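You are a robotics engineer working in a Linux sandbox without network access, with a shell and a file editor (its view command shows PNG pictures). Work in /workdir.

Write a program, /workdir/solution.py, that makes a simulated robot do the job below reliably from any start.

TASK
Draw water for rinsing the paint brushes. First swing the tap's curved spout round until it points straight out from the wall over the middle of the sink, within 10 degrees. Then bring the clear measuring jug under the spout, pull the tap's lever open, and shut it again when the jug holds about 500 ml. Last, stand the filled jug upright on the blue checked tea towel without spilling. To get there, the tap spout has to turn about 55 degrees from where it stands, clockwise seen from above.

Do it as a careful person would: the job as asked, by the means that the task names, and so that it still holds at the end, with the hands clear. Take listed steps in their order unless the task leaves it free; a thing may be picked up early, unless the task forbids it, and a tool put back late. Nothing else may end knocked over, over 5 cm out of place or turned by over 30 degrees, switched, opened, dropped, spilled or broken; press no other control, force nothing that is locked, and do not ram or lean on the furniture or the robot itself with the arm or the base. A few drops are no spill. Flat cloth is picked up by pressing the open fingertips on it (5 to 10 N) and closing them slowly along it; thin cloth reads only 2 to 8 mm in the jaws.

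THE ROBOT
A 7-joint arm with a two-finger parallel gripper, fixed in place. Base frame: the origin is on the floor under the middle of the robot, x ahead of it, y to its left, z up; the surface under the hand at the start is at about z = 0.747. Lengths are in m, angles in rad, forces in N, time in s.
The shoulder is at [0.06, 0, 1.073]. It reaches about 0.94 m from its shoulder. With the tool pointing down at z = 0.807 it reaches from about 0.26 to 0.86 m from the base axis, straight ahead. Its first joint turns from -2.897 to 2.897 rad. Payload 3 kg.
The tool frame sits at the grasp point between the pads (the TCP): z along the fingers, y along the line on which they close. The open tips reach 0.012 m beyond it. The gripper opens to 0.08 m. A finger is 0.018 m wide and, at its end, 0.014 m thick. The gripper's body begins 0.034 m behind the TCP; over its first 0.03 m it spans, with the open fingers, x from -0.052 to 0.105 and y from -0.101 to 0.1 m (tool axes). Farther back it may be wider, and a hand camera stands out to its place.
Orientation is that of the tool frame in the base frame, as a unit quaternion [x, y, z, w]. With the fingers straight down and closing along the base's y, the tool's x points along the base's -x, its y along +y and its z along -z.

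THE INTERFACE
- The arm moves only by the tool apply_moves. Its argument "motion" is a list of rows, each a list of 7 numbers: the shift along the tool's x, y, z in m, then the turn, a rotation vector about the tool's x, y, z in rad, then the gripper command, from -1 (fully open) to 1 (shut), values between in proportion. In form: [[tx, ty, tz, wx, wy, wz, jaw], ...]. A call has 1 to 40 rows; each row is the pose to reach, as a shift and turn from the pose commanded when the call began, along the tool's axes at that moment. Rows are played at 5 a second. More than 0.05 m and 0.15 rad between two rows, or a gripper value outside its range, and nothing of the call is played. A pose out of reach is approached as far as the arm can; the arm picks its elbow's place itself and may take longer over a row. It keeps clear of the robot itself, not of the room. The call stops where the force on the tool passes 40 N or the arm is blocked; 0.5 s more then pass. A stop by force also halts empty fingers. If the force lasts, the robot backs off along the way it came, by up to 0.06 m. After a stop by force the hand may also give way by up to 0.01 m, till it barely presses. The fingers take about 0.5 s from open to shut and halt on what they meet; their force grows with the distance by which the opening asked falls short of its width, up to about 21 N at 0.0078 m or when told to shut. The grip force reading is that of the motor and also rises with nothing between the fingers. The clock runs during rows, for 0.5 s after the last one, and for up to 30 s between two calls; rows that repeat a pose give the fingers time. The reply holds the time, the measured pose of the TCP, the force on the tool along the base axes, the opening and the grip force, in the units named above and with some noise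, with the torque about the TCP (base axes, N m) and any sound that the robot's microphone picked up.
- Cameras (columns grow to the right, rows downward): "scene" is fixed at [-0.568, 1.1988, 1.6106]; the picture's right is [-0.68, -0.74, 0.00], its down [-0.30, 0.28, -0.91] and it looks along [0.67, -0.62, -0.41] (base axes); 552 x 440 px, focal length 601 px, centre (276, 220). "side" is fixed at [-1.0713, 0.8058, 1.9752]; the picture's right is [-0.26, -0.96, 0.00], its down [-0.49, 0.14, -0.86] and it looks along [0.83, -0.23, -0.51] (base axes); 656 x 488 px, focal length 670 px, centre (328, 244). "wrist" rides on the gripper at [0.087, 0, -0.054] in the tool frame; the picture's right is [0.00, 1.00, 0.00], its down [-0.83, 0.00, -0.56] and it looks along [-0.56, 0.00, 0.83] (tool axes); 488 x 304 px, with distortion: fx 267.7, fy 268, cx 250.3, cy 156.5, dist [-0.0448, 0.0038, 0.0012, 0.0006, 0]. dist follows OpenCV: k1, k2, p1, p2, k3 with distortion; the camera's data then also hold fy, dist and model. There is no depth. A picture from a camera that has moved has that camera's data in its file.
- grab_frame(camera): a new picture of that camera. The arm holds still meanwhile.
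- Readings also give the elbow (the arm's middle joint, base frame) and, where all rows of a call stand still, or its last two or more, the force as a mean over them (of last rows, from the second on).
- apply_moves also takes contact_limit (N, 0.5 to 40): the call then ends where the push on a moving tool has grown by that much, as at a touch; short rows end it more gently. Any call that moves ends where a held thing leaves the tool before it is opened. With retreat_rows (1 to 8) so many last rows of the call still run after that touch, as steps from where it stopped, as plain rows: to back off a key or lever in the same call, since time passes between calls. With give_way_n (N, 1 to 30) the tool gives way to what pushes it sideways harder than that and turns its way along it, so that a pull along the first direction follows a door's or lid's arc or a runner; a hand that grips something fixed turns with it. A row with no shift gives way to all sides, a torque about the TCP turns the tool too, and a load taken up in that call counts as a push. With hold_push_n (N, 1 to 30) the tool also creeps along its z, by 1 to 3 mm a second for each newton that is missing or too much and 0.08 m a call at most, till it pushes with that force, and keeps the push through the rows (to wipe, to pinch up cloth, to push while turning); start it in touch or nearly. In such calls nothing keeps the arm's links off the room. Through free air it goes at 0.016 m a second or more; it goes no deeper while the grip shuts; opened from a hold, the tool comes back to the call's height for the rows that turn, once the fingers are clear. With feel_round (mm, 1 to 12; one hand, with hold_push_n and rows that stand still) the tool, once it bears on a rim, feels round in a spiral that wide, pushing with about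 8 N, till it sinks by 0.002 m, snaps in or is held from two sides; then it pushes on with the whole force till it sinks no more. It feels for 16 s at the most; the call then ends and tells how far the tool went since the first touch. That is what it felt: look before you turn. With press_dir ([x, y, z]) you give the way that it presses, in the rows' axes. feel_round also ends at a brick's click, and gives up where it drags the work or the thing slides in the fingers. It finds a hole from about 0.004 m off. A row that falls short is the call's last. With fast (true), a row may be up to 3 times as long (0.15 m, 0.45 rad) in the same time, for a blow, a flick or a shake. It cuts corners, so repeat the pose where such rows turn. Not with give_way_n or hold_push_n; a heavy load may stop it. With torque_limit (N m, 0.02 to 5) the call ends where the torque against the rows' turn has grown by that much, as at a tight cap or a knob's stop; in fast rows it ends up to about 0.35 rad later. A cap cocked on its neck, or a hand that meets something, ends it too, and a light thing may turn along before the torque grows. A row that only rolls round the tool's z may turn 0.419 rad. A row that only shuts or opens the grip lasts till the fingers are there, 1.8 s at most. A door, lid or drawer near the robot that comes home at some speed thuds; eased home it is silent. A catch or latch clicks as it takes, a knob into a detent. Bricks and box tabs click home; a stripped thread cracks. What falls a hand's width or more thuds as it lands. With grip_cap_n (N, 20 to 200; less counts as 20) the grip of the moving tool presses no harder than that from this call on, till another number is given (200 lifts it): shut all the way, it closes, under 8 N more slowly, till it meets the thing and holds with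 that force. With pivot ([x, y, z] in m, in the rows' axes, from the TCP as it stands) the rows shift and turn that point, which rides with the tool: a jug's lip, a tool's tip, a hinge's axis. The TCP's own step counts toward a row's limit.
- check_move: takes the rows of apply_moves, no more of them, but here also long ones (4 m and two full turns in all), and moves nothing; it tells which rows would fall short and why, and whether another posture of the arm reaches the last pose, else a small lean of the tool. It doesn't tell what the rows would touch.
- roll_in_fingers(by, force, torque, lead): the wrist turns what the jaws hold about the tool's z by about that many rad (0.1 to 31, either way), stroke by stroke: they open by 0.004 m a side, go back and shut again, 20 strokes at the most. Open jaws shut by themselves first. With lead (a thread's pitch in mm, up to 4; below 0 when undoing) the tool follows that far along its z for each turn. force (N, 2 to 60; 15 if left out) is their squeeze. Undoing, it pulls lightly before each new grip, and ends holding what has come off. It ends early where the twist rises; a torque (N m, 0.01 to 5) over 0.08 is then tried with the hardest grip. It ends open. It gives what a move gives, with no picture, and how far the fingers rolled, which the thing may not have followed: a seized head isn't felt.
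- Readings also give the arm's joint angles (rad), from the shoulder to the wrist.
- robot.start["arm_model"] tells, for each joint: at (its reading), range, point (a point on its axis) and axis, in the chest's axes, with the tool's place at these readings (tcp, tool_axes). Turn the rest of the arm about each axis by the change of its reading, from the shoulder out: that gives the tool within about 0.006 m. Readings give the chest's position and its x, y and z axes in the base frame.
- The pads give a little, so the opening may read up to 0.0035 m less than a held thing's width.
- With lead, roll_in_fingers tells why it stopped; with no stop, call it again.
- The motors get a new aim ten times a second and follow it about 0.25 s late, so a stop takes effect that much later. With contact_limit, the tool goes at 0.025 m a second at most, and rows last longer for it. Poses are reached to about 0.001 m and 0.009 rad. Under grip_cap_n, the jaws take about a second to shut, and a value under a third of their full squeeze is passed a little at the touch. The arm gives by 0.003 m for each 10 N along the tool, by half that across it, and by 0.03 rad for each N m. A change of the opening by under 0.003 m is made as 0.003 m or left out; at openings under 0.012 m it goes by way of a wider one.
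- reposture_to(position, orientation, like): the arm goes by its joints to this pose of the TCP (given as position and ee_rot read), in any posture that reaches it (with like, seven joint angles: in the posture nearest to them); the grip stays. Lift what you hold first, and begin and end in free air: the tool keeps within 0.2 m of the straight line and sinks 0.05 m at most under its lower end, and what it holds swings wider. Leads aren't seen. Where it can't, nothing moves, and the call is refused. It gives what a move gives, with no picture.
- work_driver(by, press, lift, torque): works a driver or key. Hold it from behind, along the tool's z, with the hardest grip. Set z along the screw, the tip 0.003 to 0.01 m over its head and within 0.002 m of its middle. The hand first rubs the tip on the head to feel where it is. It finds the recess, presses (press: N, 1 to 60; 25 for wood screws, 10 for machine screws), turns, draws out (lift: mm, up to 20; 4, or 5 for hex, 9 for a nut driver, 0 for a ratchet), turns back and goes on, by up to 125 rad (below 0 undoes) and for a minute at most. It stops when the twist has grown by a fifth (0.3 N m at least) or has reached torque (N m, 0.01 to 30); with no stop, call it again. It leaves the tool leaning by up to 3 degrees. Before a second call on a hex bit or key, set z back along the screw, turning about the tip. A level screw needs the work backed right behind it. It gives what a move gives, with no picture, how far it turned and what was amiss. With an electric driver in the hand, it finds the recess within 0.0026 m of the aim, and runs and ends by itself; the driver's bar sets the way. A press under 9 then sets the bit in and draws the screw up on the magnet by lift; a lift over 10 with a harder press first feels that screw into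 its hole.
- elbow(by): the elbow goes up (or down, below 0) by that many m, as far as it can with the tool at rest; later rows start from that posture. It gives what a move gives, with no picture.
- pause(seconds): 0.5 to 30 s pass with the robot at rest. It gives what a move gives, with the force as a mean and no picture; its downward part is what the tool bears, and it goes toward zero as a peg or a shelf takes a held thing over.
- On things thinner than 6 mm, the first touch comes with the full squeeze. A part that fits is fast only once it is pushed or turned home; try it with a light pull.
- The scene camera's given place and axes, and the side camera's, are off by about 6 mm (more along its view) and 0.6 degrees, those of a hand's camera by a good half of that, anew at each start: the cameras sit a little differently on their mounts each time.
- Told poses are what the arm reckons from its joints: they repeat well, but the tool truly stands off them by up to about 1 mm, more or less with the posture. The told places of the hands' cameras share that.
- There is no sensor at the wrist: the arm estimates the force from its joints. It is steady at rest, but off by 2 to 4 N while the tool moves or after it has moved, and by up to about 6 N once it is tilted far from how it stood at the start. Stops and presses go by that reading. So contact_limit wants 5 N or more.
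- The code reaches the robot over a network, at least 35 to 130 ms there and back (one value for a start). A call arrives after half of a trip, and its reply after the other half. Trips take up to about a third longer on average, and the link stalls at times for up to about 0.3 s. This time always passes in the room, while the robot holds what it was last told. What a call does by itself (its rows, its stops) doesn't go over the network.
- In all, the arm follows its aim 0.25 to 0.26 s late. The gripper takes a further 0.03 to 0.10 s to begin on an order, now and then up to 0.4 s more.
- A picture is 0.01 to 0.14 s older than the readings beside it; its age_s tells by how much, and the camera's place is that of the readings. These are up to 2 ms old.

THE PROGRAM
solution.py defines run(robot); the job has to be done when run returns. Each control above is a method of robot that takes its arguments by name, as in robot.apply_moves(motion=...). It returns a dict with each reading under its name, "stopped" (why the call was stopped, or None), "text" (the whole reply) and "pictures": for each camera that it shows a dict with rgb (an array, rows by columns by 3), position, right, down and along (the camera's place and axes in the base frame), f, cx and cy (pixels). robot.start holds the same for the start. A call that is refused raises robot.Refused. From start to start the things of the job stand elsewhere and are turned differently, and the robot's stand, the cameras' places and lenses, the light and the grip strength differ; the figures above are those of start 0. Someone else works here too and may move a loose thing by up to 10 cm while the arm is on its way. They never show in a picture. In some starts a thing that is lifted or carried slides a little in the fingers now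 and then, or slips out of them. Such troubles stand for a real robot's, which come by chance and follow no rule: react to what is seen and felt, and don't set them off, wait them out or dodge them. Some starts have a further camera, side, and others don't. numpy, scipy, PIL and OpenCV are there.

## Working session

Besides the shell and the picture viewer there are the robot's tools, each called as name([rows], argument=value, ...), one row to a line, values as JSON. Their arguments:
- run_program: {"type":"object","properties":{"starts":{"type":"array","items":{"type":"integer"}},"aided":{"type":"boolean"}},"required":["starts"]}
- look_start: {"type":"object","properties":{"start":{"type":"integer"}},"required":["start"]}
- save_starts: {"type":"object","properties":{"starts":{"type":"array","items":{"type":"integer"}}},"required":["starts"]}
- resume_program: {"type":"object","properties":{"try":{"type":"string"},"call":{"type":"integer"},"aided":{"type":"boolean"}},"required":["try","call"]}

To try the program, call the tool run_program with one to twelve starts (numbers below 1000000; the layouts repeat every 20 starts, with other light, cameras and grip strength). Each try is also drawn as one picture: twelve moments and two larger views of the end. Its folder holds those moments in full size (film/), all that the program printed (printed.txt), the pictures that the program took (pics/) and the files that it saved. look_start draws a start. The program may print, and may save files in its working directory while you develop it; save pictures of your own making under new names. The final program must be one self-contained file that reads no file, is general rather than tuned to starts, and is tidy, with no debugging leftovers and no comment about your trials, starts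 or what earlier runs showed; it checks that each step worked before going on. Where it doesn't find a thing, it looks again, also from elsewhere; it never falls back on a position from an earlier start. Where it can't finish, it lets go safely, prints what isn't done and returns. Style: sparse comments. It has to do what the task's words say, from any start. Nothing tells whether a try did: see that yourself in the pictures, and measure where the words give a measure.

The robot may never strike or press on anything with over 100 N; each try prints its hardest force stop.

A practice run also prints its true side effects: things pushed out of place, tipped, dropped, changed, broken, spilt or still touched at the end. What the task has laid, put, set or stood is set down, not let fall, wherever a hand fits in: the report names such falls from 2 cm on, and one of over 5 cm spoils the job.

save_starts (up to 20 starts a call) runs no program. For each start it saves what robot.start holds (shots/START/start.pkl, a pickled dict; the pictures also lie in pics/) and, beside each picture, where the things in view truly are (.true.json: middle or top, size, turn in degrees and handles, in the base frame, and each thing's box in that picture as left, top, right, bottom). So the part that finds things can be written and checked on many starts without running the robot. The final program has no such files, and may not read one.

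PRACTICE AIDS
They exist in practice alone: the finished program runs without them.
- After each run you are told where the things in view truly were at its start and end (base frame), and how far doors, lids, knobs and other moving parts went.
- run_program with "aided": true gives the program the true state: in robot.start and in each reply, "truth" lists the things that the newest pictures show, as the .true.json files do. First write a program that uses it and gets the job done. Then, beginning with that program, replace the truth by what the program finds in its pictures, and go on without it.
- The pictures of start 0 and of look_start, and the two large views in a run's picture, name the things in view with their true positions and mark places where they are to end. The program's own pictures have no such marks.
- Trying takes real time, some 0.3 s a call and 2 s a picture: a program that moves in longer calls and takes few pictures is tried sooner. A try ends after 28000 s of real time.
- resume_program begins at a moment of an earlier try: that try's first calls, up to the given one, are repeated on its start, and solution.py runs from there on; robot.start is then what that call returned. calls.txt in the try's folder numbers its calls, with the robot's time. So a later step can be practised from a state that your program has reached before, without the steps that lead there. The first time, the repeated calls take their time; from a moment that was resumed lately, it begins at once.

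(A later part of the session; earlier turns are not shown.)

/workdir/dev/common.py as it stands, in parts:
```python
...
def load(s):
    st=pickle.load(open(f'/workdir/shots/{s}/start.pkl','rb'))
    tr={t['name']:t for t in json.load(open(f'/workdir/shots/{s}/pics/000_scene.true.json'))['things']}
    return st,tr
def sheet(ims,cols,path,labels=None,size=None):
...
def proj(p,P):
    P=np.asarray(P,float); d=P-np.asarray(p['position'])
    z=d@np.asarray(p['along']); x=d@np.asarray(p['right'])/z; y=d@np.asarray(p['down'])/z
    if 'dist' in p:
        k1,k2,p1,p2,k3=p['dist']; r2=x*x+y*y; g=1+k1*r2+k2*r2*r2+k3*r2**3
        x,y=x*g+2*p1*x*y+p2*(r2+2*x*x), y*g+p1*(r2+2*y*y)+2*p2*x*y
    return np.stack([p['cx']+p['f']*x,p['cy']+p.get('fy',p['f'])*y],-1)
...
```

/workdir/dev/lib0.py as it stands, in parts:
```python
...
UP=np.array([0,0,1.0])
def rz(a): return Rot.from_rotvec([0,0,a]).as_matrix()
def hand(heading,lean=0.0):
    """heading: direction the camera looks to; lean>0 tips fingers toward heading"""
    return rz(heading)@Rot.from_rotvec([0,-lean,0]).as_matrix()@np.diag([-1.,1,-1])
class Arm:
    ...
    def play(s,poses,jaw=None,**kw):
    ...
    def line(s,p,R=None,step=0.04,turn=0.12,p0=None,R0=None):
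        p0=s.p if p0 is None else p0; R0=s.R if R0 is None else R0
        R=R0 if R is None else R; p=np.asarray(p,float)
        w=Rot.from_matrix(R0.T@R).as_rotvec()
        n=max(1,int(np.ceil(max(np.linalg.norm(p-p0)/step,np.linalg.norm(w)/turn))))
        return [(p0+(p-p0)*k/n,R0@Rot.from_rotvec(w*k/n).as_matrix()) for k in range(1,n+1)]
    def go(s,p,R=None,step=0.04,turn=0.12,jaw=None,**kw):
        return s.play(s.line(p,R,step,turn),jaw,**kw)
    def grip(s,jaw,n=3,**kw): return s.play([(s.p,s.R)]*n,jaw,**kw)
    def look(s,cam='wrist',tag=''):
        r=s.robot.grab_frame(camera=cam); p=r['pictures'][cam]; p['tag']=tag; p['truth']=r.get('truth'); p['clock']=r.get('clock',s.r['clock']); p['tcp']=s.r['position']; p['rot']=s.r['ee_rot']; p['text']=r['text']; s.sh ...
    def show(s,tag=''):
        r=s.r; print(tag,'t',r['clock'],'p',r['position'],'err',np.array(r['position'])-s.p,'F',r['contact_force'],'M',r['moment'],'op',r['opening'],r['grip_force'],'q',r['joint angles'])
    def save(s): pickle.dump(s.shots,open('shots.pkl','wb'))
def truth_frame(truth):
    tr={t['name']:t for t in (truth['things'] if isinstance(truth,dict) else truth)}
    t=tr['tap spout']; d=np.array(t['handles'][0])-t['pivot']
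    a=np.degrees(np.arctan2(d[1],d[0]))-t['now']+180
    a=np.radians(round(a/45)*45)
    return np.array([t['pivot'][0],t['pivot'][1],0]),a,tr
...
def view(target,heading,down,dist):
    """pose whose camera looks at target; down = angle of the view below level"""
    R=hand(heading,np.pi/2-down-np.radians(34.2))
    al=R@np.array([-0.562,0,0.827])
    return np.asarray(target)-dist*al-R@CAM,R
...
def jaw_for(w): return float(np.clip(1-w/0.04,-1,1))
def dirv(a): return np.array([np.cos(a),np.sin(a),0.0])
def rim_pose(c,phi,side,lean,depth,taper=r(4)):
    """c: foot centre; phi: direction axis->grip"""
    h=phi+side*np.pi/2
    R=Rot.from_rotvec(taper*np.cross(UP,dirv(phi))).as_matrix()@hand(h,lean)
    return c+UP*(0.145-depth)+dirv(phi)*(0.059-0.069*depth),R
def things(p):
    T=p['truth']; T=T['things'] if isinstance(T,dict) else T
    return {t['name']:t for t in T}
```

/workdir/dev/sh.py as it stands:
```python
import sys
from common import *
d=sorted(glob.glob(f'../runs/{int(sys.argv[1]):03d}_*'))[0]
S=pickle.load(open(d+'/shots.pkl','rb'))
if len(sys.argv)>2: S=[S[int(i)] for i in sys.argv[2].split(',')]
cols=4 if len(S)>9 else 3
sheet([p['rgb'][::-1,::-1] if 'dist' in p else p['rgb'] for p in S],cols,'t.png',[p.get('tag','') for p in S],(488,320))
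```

resume_program(try="runs/004_start6", call=35, aided=true)

```text
start 6: the program ran to its end; ended at 93 s after 33 calls; force stops 0; side effects: none; picture: runs/005_start6/film.png
truly, at the start (base frame, m): tap spout middle [0.705, 0.403, 1.182], turned to 55.0 degrees (shut 0.0, open 60.0); measuring jug middle [0.225, 0.508, 0.982], turned -62.0 degrees; tea towel middle [0.056, 0.62, 0.913], its own corners [[0.255, 0.657, 0.911], [0.25, 0.659, 0.913], [0.247, 0.654, 0.914], [0.243, 0.65, 0.916]], 26% lying open
truly, at the end (base frame, m): tap spout middle [0.636, 0.425, 1.182], turned to -0.7 degrees (shut 0.0, open 60.0); measuring jug middle [0.552, 0.32, 0.812], turned -67.0 degrees; tea towel middle [0.056, 0.62, 0.913], its own corners [[0.255, 0.657, 0.911], [0.25, 0.659, 0.913], [0.247, 0.654, 0.914], [0.243, 0.65, 0.916]], 26% lying open; tap lever middle [0.733, 0.437, 0.982], turned to 1.5 degrees (shut 0.0, open 40.0); plug middle [0.553, 0.61, 0.926], turned -45.0 degrees
truly, parts that move: tap spout turns from 0 (shut) to 60 (open) degrees: 55 at the start, -0.7 to 55.4 on the way, -0.7 at the end; tap lever turns from 0 (shut) to 40 (open) degrees: -0 at the start, -0 to 14.8 on the way, 1.5 at the end
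: 0, 'foot_top_z': [0.74, 0.885], 'handles': [[0.583, 0.246, 0.82]]}
75.2 {'name': 'measuring jug', 'centre': [0.552, 0.32, 0.812], 'size': [0.173, 0.12, 0.145], 'yaw': -67.0, 'tilt': 0, 'foot_top_z': [0.74, 0.885], 'handles': [[0.583, 0.246, 0.82]]}
78.0 {'name': 'measuring jug', 'centre': [0.552, 0.32, 0.812], 'size': [0.173, 0.12, 0.145], 'yaw': -67.0, 'tilt': 0, 'foot_top_z': [0.74, 0.885], 'handles': [[0.583, 0.246, 0.82]]}
clock: 80.8
position: [0.5226, 0.2326, 0.956]
ee_rot: [-0.601, 0.787, 0.079, 0.111]
contact_force: [0.8, -1.4, -0.4]
mean force: [0.83, -1.29, -0.51]
moment: [0.24, 0.14, -0.05]
opening: 0.04
grip_force: 0.1
joint angles: [0.117, 0.017, 0.325, 2.429, 0.386, 0.543, -1.18]
elbow: [0.1402, 0.0359, 1.3879]
chest position: [0.0, -0.0001, 1.0731]
chest axes: [[1.0, 0.0, 0.0], [0.0, 1.0, 0.0], [0.0, 0.0, 1.0]]
grip t 86.0 p [0.7217, 0.4168, 1.0454] err [-0.0005 -0.0005  0.0003] F [0.9, -2.7, 3.7] M [0.24, 0.64, 0.14] op 0.012 41.3 q [0.075, 0.602, 0.494, 1.602, 1.347, 0.609, -2.122]
shut t 87.3 p [0.7359, 0.4311, 1.0484] err [-0.0031 -0.003   0.0004] F [-11.4, -9.6, 4.0] M [-0.19, 0.74, 0.16] op 0.0114 41.9 q [0.25, 0.648, 0.3, 1.431, 0.93, 0.717, -1.559]
{'tap spout': {'name': 'tap spout', 'centre': [0.636, 0.425, 1.182], 'handles': [[0.556, 0.347, 1.146]], 'moves': 'turns', 'axis': [0.0, 0.0, 1.0], 'pivot': [0.692, 0.479, 1.002], 'now': -0.7, 'shut_open': [0.0, 60.0]}, 'measuring jug': {'name': 'measuring jug', 'centre': [0.552, 0.32, 0.812], 'size': [0.173, 0.12, 0.145], 'yaw': -67.0, 'tilt': 0, 'foot_top_z': [0.74, 0.885], 'handles': [[0.583, 0.246, 0.82]]}, 'tea towel': {'name': 'tea towel', 'centre': [0.056, 0.62, 0.913], 'corners': [[-0.144, 0.586, 0.911], [0.019, 0.425, 0.912], [0.255, 0.657, 0.911], [0.088, 0.817, 0.911]], 'top_z': 0.926, 'own_corners':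 [[0.255, 0.657, 0.911], [0.25, 0.659, 0.913], [0.247, 0.654, 0.914], [0.243, 0.65, 0.916]], 'lies_open': 0.26}, 'tap lever': {'name': 'tap lever', 'centre': [0.733, 0.437, 0.982], 'handles': [[0.736, 0.432, 1.047]], 'moves': 'turns', 'axis': [0.71, -0.71, 0.0], 'pivot': [0.724, 0.447, 0.962], 'now': 1.5, 'shut_open': [0.0, 40.0]}, 'plug': {'name': 'plug', 'centre': [0.553, 0.61, 0.926], 'size': [0.068, 0.068, 0.027], 'yaw': -45.0, 'tilt': 0, 'foot_top_z': [0.912, 0.939], 'handles': [[0.553, 0.61, 0.935]]}}
{'name': 'measuring jug', 'centre': [0.552, 0.32, 0.812], 'size': [0.173, 0.12, 0.145], 'yaw': -67.0, 'tilt': 0, 'foot_top_z': [0.74, 0.885], 'handles': [[0.583, 0.246, 0.82]]}
```

```bash
cd /workdir; grep -v "'name'" runs/005_start6/printed.txt | head -8; grep -o "'now': [0-9.-]*" runs/005_start6/printed.txt; cd dev; python3 sh.py 5
```

```text
pre t 55.2 p [0.7264, 0.3689, 1.0945] err [-0.0002  0.0004  0.0006] F [-0.1, -2.2, 2.7] M [0.07, -0.07, 0.05] op 0.04 0.1 q [0.133, 0.476, 0.318, 1.585, 0.984, 0.78, -1.637]
at t 59.3 p [0.7382, 0.4328, 1.0485] err [ 0.0002 -0.0002  0.0005] F [0.3, 0.3, 2.3] M [0.05, 0.03, -0.08] op 0.04 0.2 q [0.23, 0.651, 0.333, 1.44, 0.949, 0.677, -1.604]
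grip t 60.8 p [0.7371, 0.4328, 1.0483] err [-0.0009 -0.0002  0.0003] F [-1.0, -1.7, 3.1] M [0.28, 0.79, 0.01] op 0.012 42.7 q [0.229, 0.654, 0.332, 1.435, 0.948, 0.695, -1.587]
open t 62.2 p [0.7221, 0.4179, 1.0457] err [-0.0001  0.0006  0.0006] F [-1.5, -0.2, 1.0] M [0.34, 0.97, 0.31] op 0.012 42.2 q [0.045, 0.614, 0.536, 1.602, 1.332, 0.588, -2.126]
back t 64.5 p [0.7081, 0.3639, 1.0677] err [-0.0003  0.0003 -0.0002] F [0.0, -2.2, 3.7] M [-0.01, 0.0, 0.09] op 0.04 0.1 q [-0.035, 0.463, 0.508, 1.751, 1.393, 0.675, -2.178]
view t 66.9 p [0.5223, 0.2324, 0.9563] err [-0.0002 -0.0005  0.001 ] F [0.8, -1.1, -0.7] M [0.28, 0.07, -0.06] op 0.04 0.1 q [0.117, 0.016, 0.325, 2.431, 0.389, 0.539, -1.18]
clock: 80.8
position: [0.5226, 0.2326, 0.956]
'now': -0.7
'now': 14.7
'now': -0.7
'now': 1.5
```

View /workdir/dev/t.png

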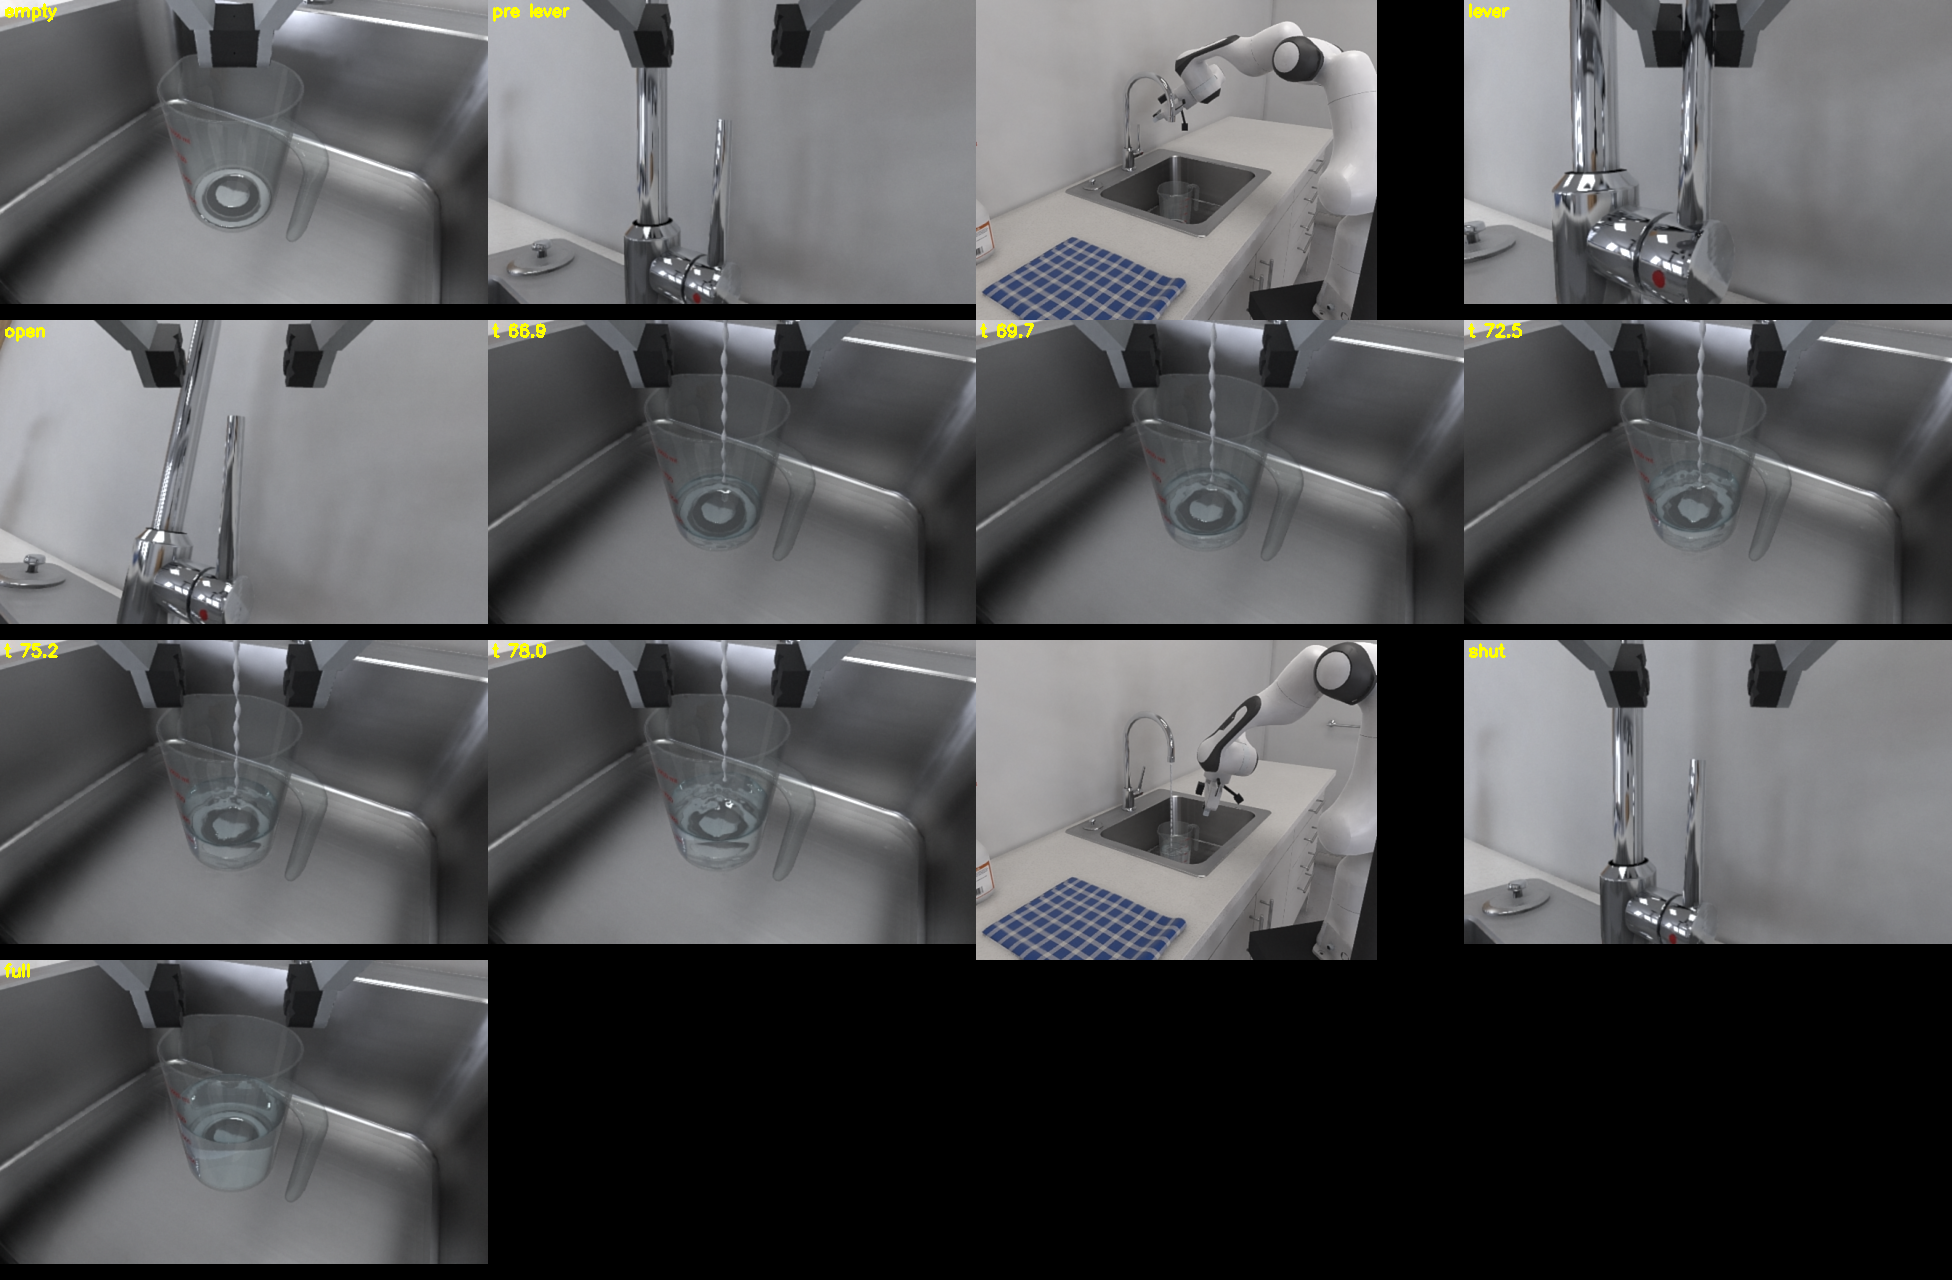

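```bash
cd /workdir/dev; python3 - <<'E'
from common import *
S=pickle.load(open('../runs/005_start6/shots.pkl','rb'))
ims=[]
cr=lambda im: cv2.resize(im[::-1,::-1][40:250,150:330],None,fx=2.6,fy=2.6,interpolation=cv2.INTER_CUBIC)
e=S[0]['rgb'].astype(float)
for k in [6,9,12]:
    f=S[k]['rgb'].astype(float); g=np.median(f/(e+1))
    ims.append(cr(np.clip(f*1.7,0,255).astype(np.uint8)))
    ims.append(cr(np.clip(128+4*(f-e*g),0,255).astype(np.uint8)))
S=pickle.load(open('../runs/003_start6/shots.pkl','rb'))
y=np.radians(-62);c=np.array([.225,.508,0.91])-0.0175*np.array([np.cos(y),np.sin(y),0])
for k in (5,4):
    th=y+np.radians(np.arange(-160,-20,0.3)); h=np.arange(0.16,-0.02,-0.00033); T,H=np.meshgrid(th,h); Rr=0.05+0.069*H
    q=(proj(S[k],c+np.stack([Rr*np.cos(T),Rr*np.sin(T),H],-1))-0.5).astype(np.float32)
    im=cv2.remap(S[k]['rgb'],q[...,0],q[...,1],cv2.INTER_CUBIC); im=np.clip((im.astype(float)-60)*2,0,255).astype(np.uint8)
    for z in range(0,160,10):
        r=int((0.16-z/1000)/0.00033); im[r,::4]=(255,255,0); cv2.putText(im,str(z),(0,r),0,.4,(255,0,0))
    ims.append(im)
sheet(ims,4,'t.png')
E
```

```text
(no output)
```

View /workdir/dev/t.png

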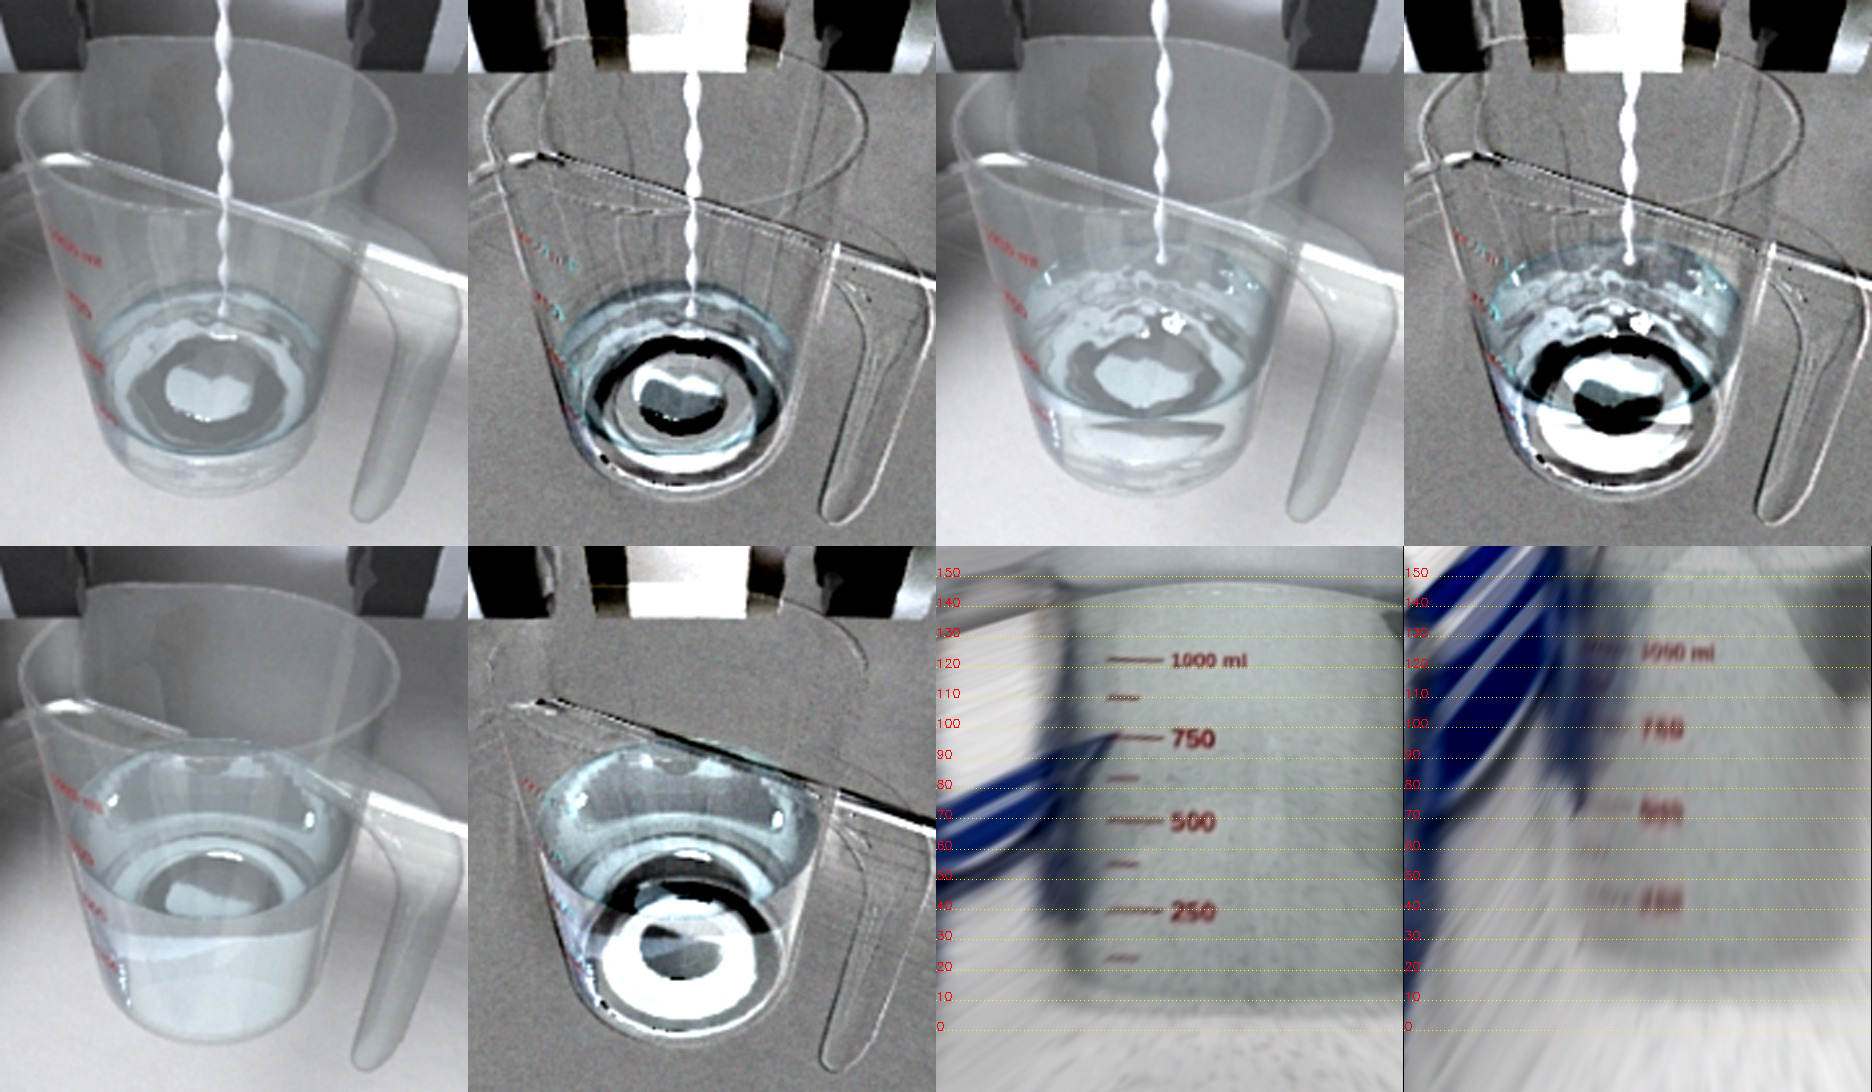

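```bash
cd /workdir/dev; cat > clr.py <<'E'
exec(open('lib0.py').read())
BOX=np.array([[-.033,.033,-.102,.102,-.10,-.034],[0,.108,-.022,.022,-.085,-.034],[-.055,0,-.025,.025,-.085,-.034],[-.09,0,-.03,.03,-.16,-.10],[-.047,.047,-.047,.047,-.30,-.10]])
def clear(p,R,pts,w=0.04):
    B=np.vstack([BOX,[-.011,.011,-w/2-.024,w/2+.024,-.034,.012]])
    q=(pts-p)@R
    d=np.maximum(B[None,:,0::2]-q[:,None],q[:,None]-B[None,:,1::2])
    return np.linalg.norm(np.maximum(d,0),axis=2).min()
def corners(p,R):
    return np.array([[b[i],b[2+j],b[4+k]] for b in BOX for i in(0,1) for j in(0,1) for k in (0,1)])@R.T+p
t=np.linspace(0,np.pi,30)
sp=np.array([[-.095+.095*np.cos(x),0,1.167+.095*np.sin(x)] for x in t]+[[-.19,0,z] for z in np.linspace(1.125,1.167,6)])
riser=np.array([[0,0,z] for z in np.linspace(1.0,1.167,20)]); stream=np.array([[-.19,0,z] for z in np.linspace(.8,1.12,40)])
def wrist(p,R,sh):
    z=R[:,2];P=p-.207*z-sh;n=P-z*(P@z);n/=np.linalg.norm(n);return np.linalg.norm(P-.088*n)
def lv(ang,h,lean,k,back=0):
    T=Rot.from_rotvec([0,-ang,0]).as_matrix(); piv=np.array([0,0,.962])
    R=Rot.from_rotvec([0,-ang*k,0]).as_matrix()@hand(r(h),r(lean)); return piv+T@(np.array([0,-.065,1.048])-piv)-R[:,2]*back,R
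if __name__=='__main__':
  for h in (25,35,45):
    for lean in (40,55,70):
      for k in (1,.5):
        out=[]
        P=[lv(r(a),h,lean,k) for a in (0,10,20,30,36)]+[lv(r(a),h,lean,k,b) for a in (0,12) for b in (.025,.05)]
        print(h,lean,k,'spout %.3f riser %.3f stream %.3f wall %.3f low %.3f'%(min(clear(*q,sp) for q in P)-.012,min(clear(*q,riser) for q in P)-.01,min(clear(*q,stream) for q in P),.07-max(corners(*q)[:,0].max() for q in P),min(corners(*q)[:,2].min() for q in P)-.912),'reach %.3f'%max(wrist(*q,np.array([-.836,.108,1.073])) for q in P))
E
python3 clr.py
```

```text
25 40 1 spout 0.010 riser 0.009 stream 0.011 wall 0.024 low 0.023 reach 0.681
25 40 0.5 spout 0.014 riser 0.009 stream 0.011 wall 0.024 low 0.046 reach 0.681
25 55 1 spout 0.010 riser 0.009 stream 0.009 wall 0.035 low 0.010 reach 0.656
25 55 0.5 spout 0.014 riser 0.009 stream 0.012 wall 0.035 low 0.026 reach 0.656
25 70 1 spout 0.027 riser 0.009 stream 0.010 wall 0.046 low -0.007 reach 0.643
25 70 0.5 spout 0.019 riser 0.009 stream 0.011 wall 0.046 low 0.012 reach 0.643
35 40 1 spout 0.024 riser 0.013 stream 0.010 wall 0.009 low 0.027 reach 0.695
35 40 0.5 spout 0.025 riser 0.013 stream 0.020 wall 0.009 low 0.048 reach 0.695
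35 55 1 spout 0.028 riser 0.013 stream 0.016 wall 0.019 low 0.013 reach 0.673
35 55 0.5 spout 0.032 riser 0.013 stream 0.020 wall 0.019 low 0.027 reach 0.673
35 70 1 spout 0.046 riser 0.014 stream 0.024 wall 0.028 low -0.003 reach 0.660
35 70 0.5 spout 0.039 riser 0.014 stream 0.024 wall 0.028 low 0.013 reach 0.660
45 40 1 spout 0.032 riser 0.020 stream 0.019 wall -0.005 low 0.032 reach 0.713
45 40 0.5 spout 0.026 riser 0.020 stream 0.025 wall -0.005 low 0.051 reach 0.713
45 55 1 spout 0.045 riser 0.020 stream 0.028 wall 0.004 low 0.017 reach 0.694
45 55 0.5 spout 0.040 riser 0.020 stream 0.031 wall 0.004 low 0.030 reach 0.694
45 70 1 spout 0.060 riser 0.021 stream 0.035 wall 0.012 low 0.003 reach 0.683
45 70 0.5 spout 0.056 riser 0.021 stream 0.035 wall 0.012 low 0.014 reach 0.683
```

```bash
cd /workdir/dev; cat > lib1.py <<'E'
exec_marker=0
def eul(R,radial):
    h,ro,l=Rot.from_matrix(R@np.diag([-1.,1,-1])).as_euler('ZXY'); c=radial+np.pi/4
    return np.array([c+(h-c+np.pi)%(2*np.pi)-np.pi,ro,l])
def line2(s,p,R=None,step=0.045,turn=0.13,p0=None,R0=None):
    p0=s.p if p0 is None else p0; R0=s.R if R0 is None else R0
    R=R0 if R is None else R; p=np.asarray(p,float)
    e0=eul(R0,np.arctan2(p0[1],p0[0]-.06)); e1=eul(R,np.arctan2(p[1],p[0]-.06))
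    n=max(1,int(np.ceil(1.25*max(np.linalg.norm(p-p0)/step,np.abs(e1-e0).sum()/turn))))
    k=np.arange(n)+.5; v=np.minimum(1,np.minimum(k,n-k)/(n/5)); t=np.cumsum(v)/v.sum()
    return [(p0+(p-p0)*x,Rot.from_euler('ZXY',e0+(e1-e0)*x).as_matrix()@np.diag([-1.,1,-1])) for x in t]
Arm.line=line2
BOX=np.array([[-.033,.033,-.102,.102,-.10,-.034],[0,.108,-.022,.022,-.085,-.034],[-.055,0,-.025,.025,-.085,-.034],[-.09,0,-.03,.03,-.16,-.10],[-.047,.047,-.047,.047,-.30,-.10]])
def clear(p,R,pts):
    q=(pts-p)@R
    d=np.maximum(BOX[None,:,0::2]-q[:,None],q[:,None]-BOX[None,:,1::2])
    return np.linalg.norm(np.maximum(d,0),axis=2).min()
def corners(p,R):
    return np.array([[b[i],b[2+j],b[4+k]] for b in BOX for i in(0,1) for j in(0,1) for k in (0,1)])@R.T+p
SH=np.array([.06,0,1.073])
def stretch(p,R):
    z=R[:,2];P=p-.207*z-SH;n=P-z*(P@z);n/=np.linalg.norm(n);return np.linalg.norm(P-.088*n)
wrap=lambda x:(x+np.pi)%(2*np.pi)-np.pi
def plan(c,yaw,o,a,bottle,leans=(0,10,20,28),pref=None):
    rad=np.arctan2(c[1],c[0]-.06); best=None
    for d in np.arange(-90,91,5):
        phi=(rad+np.pi if pref is None else pref)+r(d); al=abs(np.degrees(wrap(phi-yaw)))
        if not 45<=al<=135: continue
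        for side in(-1,1):
            psi=np.degrees(wrap(phi+side*np.pi/2-rad-np.pi/4))+45
            if not -95<=psi<=150: continue
            for lean in leans:
                depth=min(.027,.034*np.cos(r(lean))-.03*np.sin(r(lean))-.003) if lean else .027
                p,R=rim_pose(c,phi,side,r(lean),depth)
                st=max(stretch(p,R),stretch(p+UP*.06,R))
                wall=.07-((corners(p,R)-o)@dirv(a)).max()
                cl=min(clear(p+UP*h,R,bottle) for h in (0,.06))-.06
                cost=abs(d)/90+lean/15+abs(al-90)/90+200*max(0,st-.685)+200*max(0,.025-wall)+50*max(0,.04-cl)+.1*side
                if best is None or cost<best[0]: best=(cost,phi,side,r(lean),depth,dict(d=d,al=al,psi=psi,lean=lean,st=st,wall=wall,cl=cl))
    return best
E
cat > e4.py <<'E'
def run(robot):
    A=Arm(robot)
    try: job(A,robot)
    finally: A.save()
def job(A,robot):
    o,a,tr=truth_frame(robot.start['truth']); S=rz(a); W=lambda *x:o+S@np.array(x,float)
    def jug(p):
        J=things(p)['measuring jug']; yaw=r(J['yaw']); c=np.array(J['centre'])-0.0175*dirv(yaw); c[2]=J['foot_top_z'][0]
        print('  JUG',p['tag'],((c-o)@S).round(3),J['yaw'],'tilt',J['tilt'],'t',A.r['clock'],'op',A.r['opening'],'F',A.r['contact_force']); return c,yaw
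    V=lambda t,h,d,dist: view(W(*t),a+r(h),r(d),dist)
    A.go(*V((-.2,0,.91),0,62,.54)); A.look(tag='sink1')
    A.go(*V((-.1,-.03,1.04),-35,38,.46)); A.look(tag='sink2')
    A.go(*V((-.1,-.05,1.04),25,38,.46)); A.look(tag='sink3')
    def sp(ang,back=0):
        R=hand(a+ang*0.7,r(60)); return o+dirv(a+np.pi+ang)*0.177+UP*1.2145-R[:,2]*back,R
    A.go(*sp(r(55),0.08)); A.look(tag='pre spout')
    A.go(*sp(r(55)),step=0.02,contact_limit=8); A.grip(1); A.show('spout')
    A.play([sp(r(x)) for x in np.linspace(55,0,16)[1:]]); A.show('swung')
    A.grip(-1); A.go(*sp(0,0.1))
    A.go(*V((-.1,0,1.04),0,38,.46)); A.look(tag='swung')
    A.go(*V((-.22,.38,.95),45,55,.46)); jug(A.look(tag='survey1'))
    A.go(*V((-.22,.42,.95),10,66,.44)); c,yaw=jug(A.look(tag='survey2'))
    bottle=np.array([W(-.07,.62,z) for z in np.linspace(.92,1.16,9)])
    for k in range(3):
        rad=np.arctan2(c[1],c[0]-.06)
        A.go(*view(c+UP*.07,rad,r(55),.3)); c,yaw=jug(A.look(tag='close'))
        _,phi,side,lean,depth,info=plan(c,yaw,o,a,bottle); print(info)
        p,R=rim_pose(c,phi,side,lean,depth)
        A.go(p+UP*.1-dirv(rad)*.04,R); A.go(p+UP*0.06,R,jaw=jaw_for(0.06)); c2,yaw=jug(A.look(tag='pre jug'))
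        if np.linalg.norm(c2-c)<0.005: break
        c=c2; A.go(p+UP*.12-dirv(rad)*.05,jaw=-1)
    A.go(p,R,step=0.02,contact_limit=6); A.grip(1,5); A.show('grip'); jug(A.look(tag='grip'))
    G=lambda c,ph: rim_pose(c,ph,side,lean,depth)
    ok=A.go(p+UP*0.03,step=0.015); jug(A.look(tag='lift'))
    L=(c-o)@S
    ok=ok and A.go(*G(W(-.28,max(L[1]-.08,.25),.94),a+np.pi),step=0.035)
    ok=ok and A.go(*G(W(-.28,.05,.94),a+np.pi),step=0.035); jug(A.look(tag='over'))
    ok=ok and A.go(*G(W(-.27,.0,.77),a+np.pi),step=0.035)
    ok=ok and A.go(*G(W(-.2,0,.765),a+np.pi),step=0.03); jug(A.look(tag='under'))
    if not ok:
        A.look('scene'); A.r=robot.pause(seconds=1); jug(A.look(tag='lost')); return
    A.go(G(W(-.2,0,.73),a+np.pi)[0],step=0.005,contact_limit=5); A.show('set')
    A.grip(jaw_for(0.05)); A.go(A.p+UP*0.05-dirv(a)*0.004,step=0.025); A.go(A.p+UP*0.07-dirv(a)*0.07,jaw=-1)
    A.go(*V((-.2,0,.81),0,55,.3)); jug(A.look(tag='in sink'))
    vw=V((-.2,0,.81),45,34,.25)
    A.go(*vw); jug(A.look(tag='empty'))
    def lv(ang,back=0):
        T=Rot.from_rotvec(-ang*S[:,1]).as_matrix(); piv=W(0,0,0.962)
        R=T@hand(a+r(35),r(53)); return piv+T@(W(0,-0.065,1.048)-piv)-R[:,2]*back,R
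    via=(W(-.17,-.17,1.03),hand(a+r(40),r(50)))
    def route(*ps):
        out=[];p0,R0=A.p,A.R
        for p,R in ps: out+=A.line(p,R,p0=p0,R0=R0); p0,R0=p,R
        return out
    A.play(route(via,lv(0,.05)),jaw=jaw_for(.04)); A.look(tag='pre lever')
    A.go(*lv(0),step=0.02,contact_limit=8); A.grip(1); A.show('lever')
    t0=A.r['clock']
    A.play([lv(r(x)) for x in [3,8,14,20,26,30,30,30,26,20,15,12,11,11]]); A.show('open')
    A.grip(jaw_for(0.04),2); A.go(*lv(r(11),0.04)); print(things(A.look(tag='open')).get('tap lever',{}).get('now'))
    A.play(route(via,vw),jaw=-1)
    for k in range(5):
        A.look(tag='t %.1f'%(A.r['clock']-t0)); A.r=robot.pause(seconds=1)
    A.play(route(via,lv(r(11),.04),lv(r(11))),jaw=jaw_for(.04)); A.grip(1)
    A.play([lv(r(x)) for x in np.linspace(11,-3,8)[1:]],contact_limit=5); A.show('shut %.1f'%(A.r['clock']-t0))
    A.grip(jaw_for(0.04),3); A.go(*lv(0,0.05)); print(things(A.look(tag='shut')).get('tap lever',{}).get('now'))
    A.play(route(via,vw),jaw=-1); c,yaw=jug(A.look(tag='full'))
    A.go(*V((-.2,0,.81),0,55,.3)); c,yaw=jug(A.look(tag='in sink full'))
    _,phi,side,lean,depth,info=plan(c,yaw,o,a,bottle,(0,),a+np.pi); print(info)
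    phi=a+np.pi
    p,R=G(c,phi)
    A.go(p+UP*.1-dirv(a)*.06,R); A.go(p+UP*0.05-dirv(a)*.004,R,jaw=jaw_for(0.05)); jug(A.look(tag='pre jug2'))
    A.go(p,R,step=0.02,contact_limit=6); A.grip(1,5); A.r=robot.pause(seconds=.5); A.show('grip2'); jug(A.look(tag='grip2'))
    ok=A.go(p+UP*0.02,step=0.01); A.r=robot.pause(seconds=.5); A.show('lift2'); jug(A.look(tag='lift2'))
    ok=ok and A.go(*G(W(-.28,.04,.765),phi),step=0.025)
    ok=ok and A.go(*G(W(-.29,.08,.945),phi),step=0.025); jug(A.look(tag='up2'))
    ok=ok and A.go(*G(W(-.33,.36,.945),phi+r(20)),step=0.025); jug(A.look(tag='mid2'))
    t=np.array(things(A.shots[-1])['tea towel']['centre']); print('towel',(t-o)@S)
    t[2]=.945
    ok=ok and A.go(*G(t,phi+r(35)),step=0.025); jug(A.look(tag='over towel'))
    if not ok:
        A.look('scene'); A.r=robot.pause(seconds=1); jug(A.look(tag='lost')); return
    A.go(A.p-UP*.045,step=0.005,contact_limit=7); A.show('set2'); jug(A.look(tag='set2'))
    A.grip(jaw_for(0.05)); A.go(A.p-A.R[:,2]*0.08,step=0.025); A.go(*view(t+UP*.04,a+r(45),r(45),.33),jaw=-1); jug(A.look(tag='end'))
E
cat lib0.py lib1.py e4.py > ../solution.py
```

```text
(no output)
```

run_program(starts=[8], aided=true)

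```text
start 8: the program ran to its end; ended at 121 s after 89 calls; force stops 2, the hardest at 40 N; side effects: none; picture: runs/006_start8/film.png
truly, at the start (base frame, m): tap spout middle [0.67, 0.509, 1.182], turned to 55.0 degrees (shut 0.0, open 60.0); measuring jug middle [0.389, 0.814, 0.982], turned -12.0 degrees; tea towel middle [0.021, 0.726, 0.913], its own corners [[0.22, 0.763, 0.911], [0.215, 0.765, 0.913], [0.211, 0.76, 0.914], [0.208, 0.756, 0.916]], 26% lying open
truly, at the end (base frame, m): tap spout middle [0.58, 0.604, 1.182], turned to -58.6 degrees (shut 0.0, open 60.0); measuring jug middle [0.375, 0.853, 0.982], turned -5.0 degrees; tea towel middle [0.021, 0.726, 0.913], its own corners [[0.22, 0.763, 0.911], [0.215, 0.765, 0.913], [0.211, 0.76, 0.914], [0.208, 0.756, 0.916]], 26% lying open; plug middle [0.518, 0.716, 0.926], turned -45.0 degrees; tap lever middle [0.696, 0.54, 0.981], turned to 12.1 degrees (shut 0.0, open 40.0)
truly, parts that move: tap spout turns from 0 (shut) to 60 (open) degrees: 55 at the start, -58.6 to 55.2 on the way, -58.6 at the end; tap lever turns from 0 (shut) to 40 (open) degrees: -0 at the start, -0 to 13.4 on the way, 12.1 at the end; spray bottle trigger turns from 0 (shut) to 20 (open) degrees: -0 at the start, -0 to -0 on the way, -0 at the end
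 0 t 100.5 op 0.0794 F [0.9, 0.6, -0.1]
{'d': np.int64(25), 'al': np.float64(104.99999999999999), 'psi': np.float64(89.1993676390151), 'lean': 0, 'st': np.float64(0.775981306929128), 'wall': np.float64(0.03820977830186069), 'cl': np.float64(0.09251898629197852)}
STOP clock: 102.6
position: [0.3969, 0.4929, 1.0302]
ee_rot: [-0.566, 0.824, -0.007, 0.026]
contact_force: [-4.3, -1.4, -0.6]
moment: [0.25, -0.48, -0.21]
opening: 0.0794
grip_force: 0.0
joint angles: [2.222, 0.988, -1.599, 1.904, 1.005, 1.36, -0.846]
elbow: [-0.0341, 0.259, 1.2491]
joints allow a turn about the tool's z of: [2.967, -3.142]
chest position: [-0.0001, 0.0, 1.073]
chest axes: [[1.0, 0.0, 0.0001], [0.0, 1.0, 0.0001], [-0.0001, -0.0001, 1.0]]
stops so far: 1, the hardest at 40 N
stopped in row 8: the force on the tool passed its limit at 40 N (the readings are from after the stop); the commanded pose is now the measured one
  JUG pre jug2 [-0.02   0.402  0.91 ] -5.0 tilt 0 t 105.4 op 0.0498 F [0.5, 1.5, -1.3]
grip2 t 110.8 p [0.3346, 0.7425, 1.0158] err [ 0.0174 -0.0716 -0.0122] F [1.3, -0.8, -0.1] M [0.24, 0.15, 0.21] op 0.0 22.1 q [1.618, 1.145, -1.065, 0.747, 0.904, 1.524, -1.122]
  JUG grip2 [-0.02   0.402  0.91 ] -5.0 tilt 0 t 110.8 op 0.0 F [1.3, -0.8, -0.1]
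lift2 t 113.1 p [0.3346, 0.7425, 1.0357] err [ 0.0174 -0.0716 -0.0123] F [0.7, -0.2, -0.8] M [-0.03, 0.16, -0.05] op 0.0 21.6 q [1.571, 1.143, -1.051, 0.658, 0.894, 1.574, -1.094]
  JUG lift2 [-0.02   0.402  0.91 ] -5.0 tilt 0 t 113.1 op 0.0 F [0.7, -0.2, -0.8]
STOP clock: 118.8
position: [0.3025, 0.3706, 0.9042]
ee_rot: [0.868, -0.495, 0.011, -0.036]
contact_force: [2.0, 3.5, 1.9]
moment: [-0.19, 0.16, 0.05]
opening: 0.0
grip_force: 0.0
joint angles: [1.328, -0.035, -0.339, 2.635, -0.063, 0.466, -1.061]
elbow: [0.103, 0.0581, 1.392]
joints allow a turn about the tool's z of: [3.142, -2.443]
chest position: [0.0001, 0.0, 1.073]
chest axes: [[1.0, 0.0, -0.0001], [0.0, 1.0, 0.0], [0.0001, 0.0, 1.0]]
stops so far: 2, the hardest at 40 N
stopped in row 21: the force on the tool passed its limit at 40 N (the readings are from after the stop); the commanded pose is now the measured one
  JUG up2 [-0.02   0.402  0.91 ] -5.0 tilt 0 t 118.8 op 0.0 F [2.0, 3.5, 1.9]
  JUG mid2 [-0.02   0.402  0.91 ] -5.0 tilt 0 t 118.8 op 0.0 F [2.0, 3.5, 1.9]
towel [-0.3493  0.5487  0.913 ]
  JUG over towel [-0.02   0.402  0.91 ] -5.0 tilt 0 t 118.8 op 0.0 F [2.0, 3.5, 1.9]
  JUG lost [-0.02   0.402  0.91 ] -5.0 tilt 0 t 120.6 op 0.0 F [2.9, 2.6, 2.0]
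```

```bash
cd /workdir; cat > dev/pr.sh <<'E'
grep -v -E "^(position|ee_rot|moment|opening|grip_force|elbow|joints allow|chest|stops so)" $1/printed.txt | sed 's/np.float64//g; s/np.int64//g' | cut -c1-${2:-230}
E
sh dev/pr.sh runs/006_start8 | head -48; cd dev; python3 sh.py 6 0,1,2,3,4,5,6,7,8,9,10,11
```

```text
spout t 16.4 p [0.6869, 0.4108, 1.2143] err [ 0.0002  0.0001 -0.0002] F [2.4, 1.2, -1.2] M [0.04, -0.11, 0.43] op 0.0251 28.2 q [1.096, 0.457, -0.864, 1.503, 1.442, 1.185, -1.628]
swung t 20.4 p [0.5304, 0.4595, 1.2148] err [-0.0004 -0.0003  0.0003] F [1.5, -0.3, -1.5] M [0.2, 0.14, 0.16] op 0.0228 27.9 q [2.367, 0.538, -1.681, 2.04, 1.548, 0.347, -1.117]
  JUG survey1 [-0.036  0.365  0.91 ] -12.0 tilt 0 t 29.6 op 0.0794 F [1.1, 0.4, -0.9]
  JUG survey2 [-0.036  0.365  0.91 ] -12.0 tilt 0 t 31.9 op 0.0794 F [1.4, 0.9, 0.5]
  JUG close [-0.036  0.365  0.91 ] -12.0 tilt 0 t 33.5 op 0.0794 F [-0.8, 0.6, 0.0]
{'d': (50), 'al': (48.87899898745493), 'psi': (-40.0), 'lean': 28, 'st': (0.6972216964109177), 'wall': (0.08265607444210503), 'cl': (0.13898674709314127)}
  JUG pre jug [-0.036  0.365  0.91 ] -12.0 tilt 0 t 37.7 op 0.0597 F [1.3, -1.5, -0.3]
grip t 42.5 p [0.234, 0.6436, 1.1287] err [-0.1662 -0.1233  0.0866] F [1.7, 0.2, -0.9] M [-0.11, 0.25, 0.22] op 0.0 22.6 q [2.238, 1.71, -2.196, 1.599, 1.571, 1.841, 0.298]
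  JUG grip [-0.036  0.365  0.91 ] -12.0 tilt 0 t 42.5 op 0.0 F [1.7, 0.2, -0.9]
  JUG lift [-0.036  0.365  0.91 ] -12.0 tilt 0 t 43.7 op 0.0 F [1.9, 0.8, -1.8]
  JUG over [-0.036  0.365  0.91 ] -12.0 tilt 0 t 47.6 op 0.0 F [1.0, 0.0, -0.5]
  JUG under [-0.02   0.402  0.91 ] -5.0 tilt 0 t 50.8 op 0.0 F [1.1, -1.0, -2.1]
STOP clock: 53.2
contact_force: [0.0, 1.5, -0.5]
joint angles: [1.77, 1.503, -1.517, 1.056, 1.223, 1.25, 0.623]
stopped in row 9: the force on the tool changed by as much as was asked; the commanded pose now lies on the row's line, as far along as the tool got
set t 53.2 p [0.4531, 0.7035, 0.9274] err [0. 0. 0.] F [0.0, 1.5, -0.5] M [-0.27, 0.12, 0.01] op 0.0 22.1 q [1.77, 1.503, -1.517, 1.056, 1.223, 1.25, 0.623]
  JUG in sink [-0.02   0.402  0.91 ] -5.0 tilt 0 t 60.2 op 0.0794 F [0.5, 2.5, -0.9]
  JUG empty [-0.02   0.402  0.91 ] -5.0 tilt 0 t 63.2 op 0.0794 F [0.5, 1.9, 0.5]
lever t 70.0 p [0.7018, 0.5402, 1.0482] err [-0.0002  0.0012  0.0002] F [3.9, 3.9, 2.6] M [-0.16, 0.89, 0.23] op 0.0122 27.5 q [1.237, 1.016, -1.072, 1.262, 1.831, 1.143, -1.524]
open t 73.4 p [0.688, 0.5266, 1.0459] err [-0.0024 -0.0008 -0.0005] F [-6.2, -2.5, 0.7] M [0.02, 0.9, 0.32] op 0.0118 28.3 q [1.319, 0.932, -1.052, 1.463, 2.012, 1.08, -1.817]
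13.4
STOP clock: 92.2
contact_force: [1.9, 4.8, 1.5]
joint angles: [1.306, 0.927, -1.031, 1.443, 1.988, 1.066, -1.794]
stopped in row 2: the force on the tool changed by as much as was asked; the commanded pose now lies on the row's line, as far along as the tool got
shut 22.2 t 92.2 p [0.6898, 0.5298, 1.0467] err [0. 0. 0.] F [1.9, 4.8, 1.5] M [-0.06, 0.72, 0.36] op 0.0118 27.6 q [1.306, 0.927, -1.031, 1.443, 1.988, 1.066, -1.794]
12.1
  JUG full [-0.02   0.402  0.91 ] -5.0 tilt 0 t 97.5 op 0.0794 F [2.7, 2.0, -1.3]
  JUG in sink full [-0.02   0.402  0.91 ] -5.0 tilt 0 t 100.5 op 0.0794 F [0.9, 0.6, -0.1]
{'d': (25), 'al': (104.99999999999999), 'psi': (89.1993676390151), 'lean': 0, 'st': (0.775981306929128), 'wall': (0.03820977830186069), 'cl': (0.09251898629197852)}
STOP clock: 102.6
contact_force: [-4.3, -1.4, -0.6]
joint angles: [2.222, 0.988, -1.599, 1.904, 1.005, 1.36, -0.846]
stopped in row 8: the force on the tool passed its limit at 40 N (the readings are from after the stop); the commanded pose is now the measured one
  JUG pre jug2 [-0.02   0.402  0.91 ] -5.0 tilt 0 t 105.4 op 0.0498 F [0.5, 1.5, -1.3]
grip2 t 110.8 p [0.3346, 0.7425, 1.0158] err [ 0.0174 -0.0716 -0.0122] F [1.3, -0.8, -0.1] M [0.24, 0.15, 0.21] op 0.0 22.1 q [1.618, 1.145, -1.065, 0.747, 0.904, 1.524, -1.122]
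  JUG grip2 [-0.02   0.402  0.91 ] -5.0 tilt 0 t 110.8 op 0.0 F [1.3, -0.8, -0.1]
lift2 t 113.1 p [0.3346, 0.7425, 1.0357] err [ 0.0174 -0.0716 -0.0123] F [0.7, -0.2, -0.8] M [-0.03, 0.16, -0.05] op 0.0 21.6 q [1.571, 1.143, -1.051, 0.658, 0.894, 1.574, -1.094]
  JUG lift2 [-0.02   0.402  0.91 ] -5.0 tilt 0 t 113.1 op 0.0 F [0.7, -0.2, -0.8]
STOP clock: 118.8
contact_force: [2.0, 3.5, 1.9]
joint angles: [1.328, -0.035, -0.339, 2.635, -0.063, 0.466, -1.061]
stopped in row 21: the force on the tool passed its limit at 40 N (the readings are from after the stop); the commanded pose is now the measured one
  JUG up2 [-0.02   0.402  0.91 ] -5.0 tilt 0 t 118.8 op 0.0 F [2.0, 3.5, 1.9]
  JUG mid2 [-0.02   0.402  0.91 ] -5.0 tilt 0 t 118.8 op 0.0 F [2.0, 3.5, 1.9]
towel [-0.3493  0.5487  0.913 ]
  JUG over towel [-0.02   0.402  0.91 ] -5.0 tilt 0 t 118.8 op 0.0 F [2.0, 3.5, 1.9]
```

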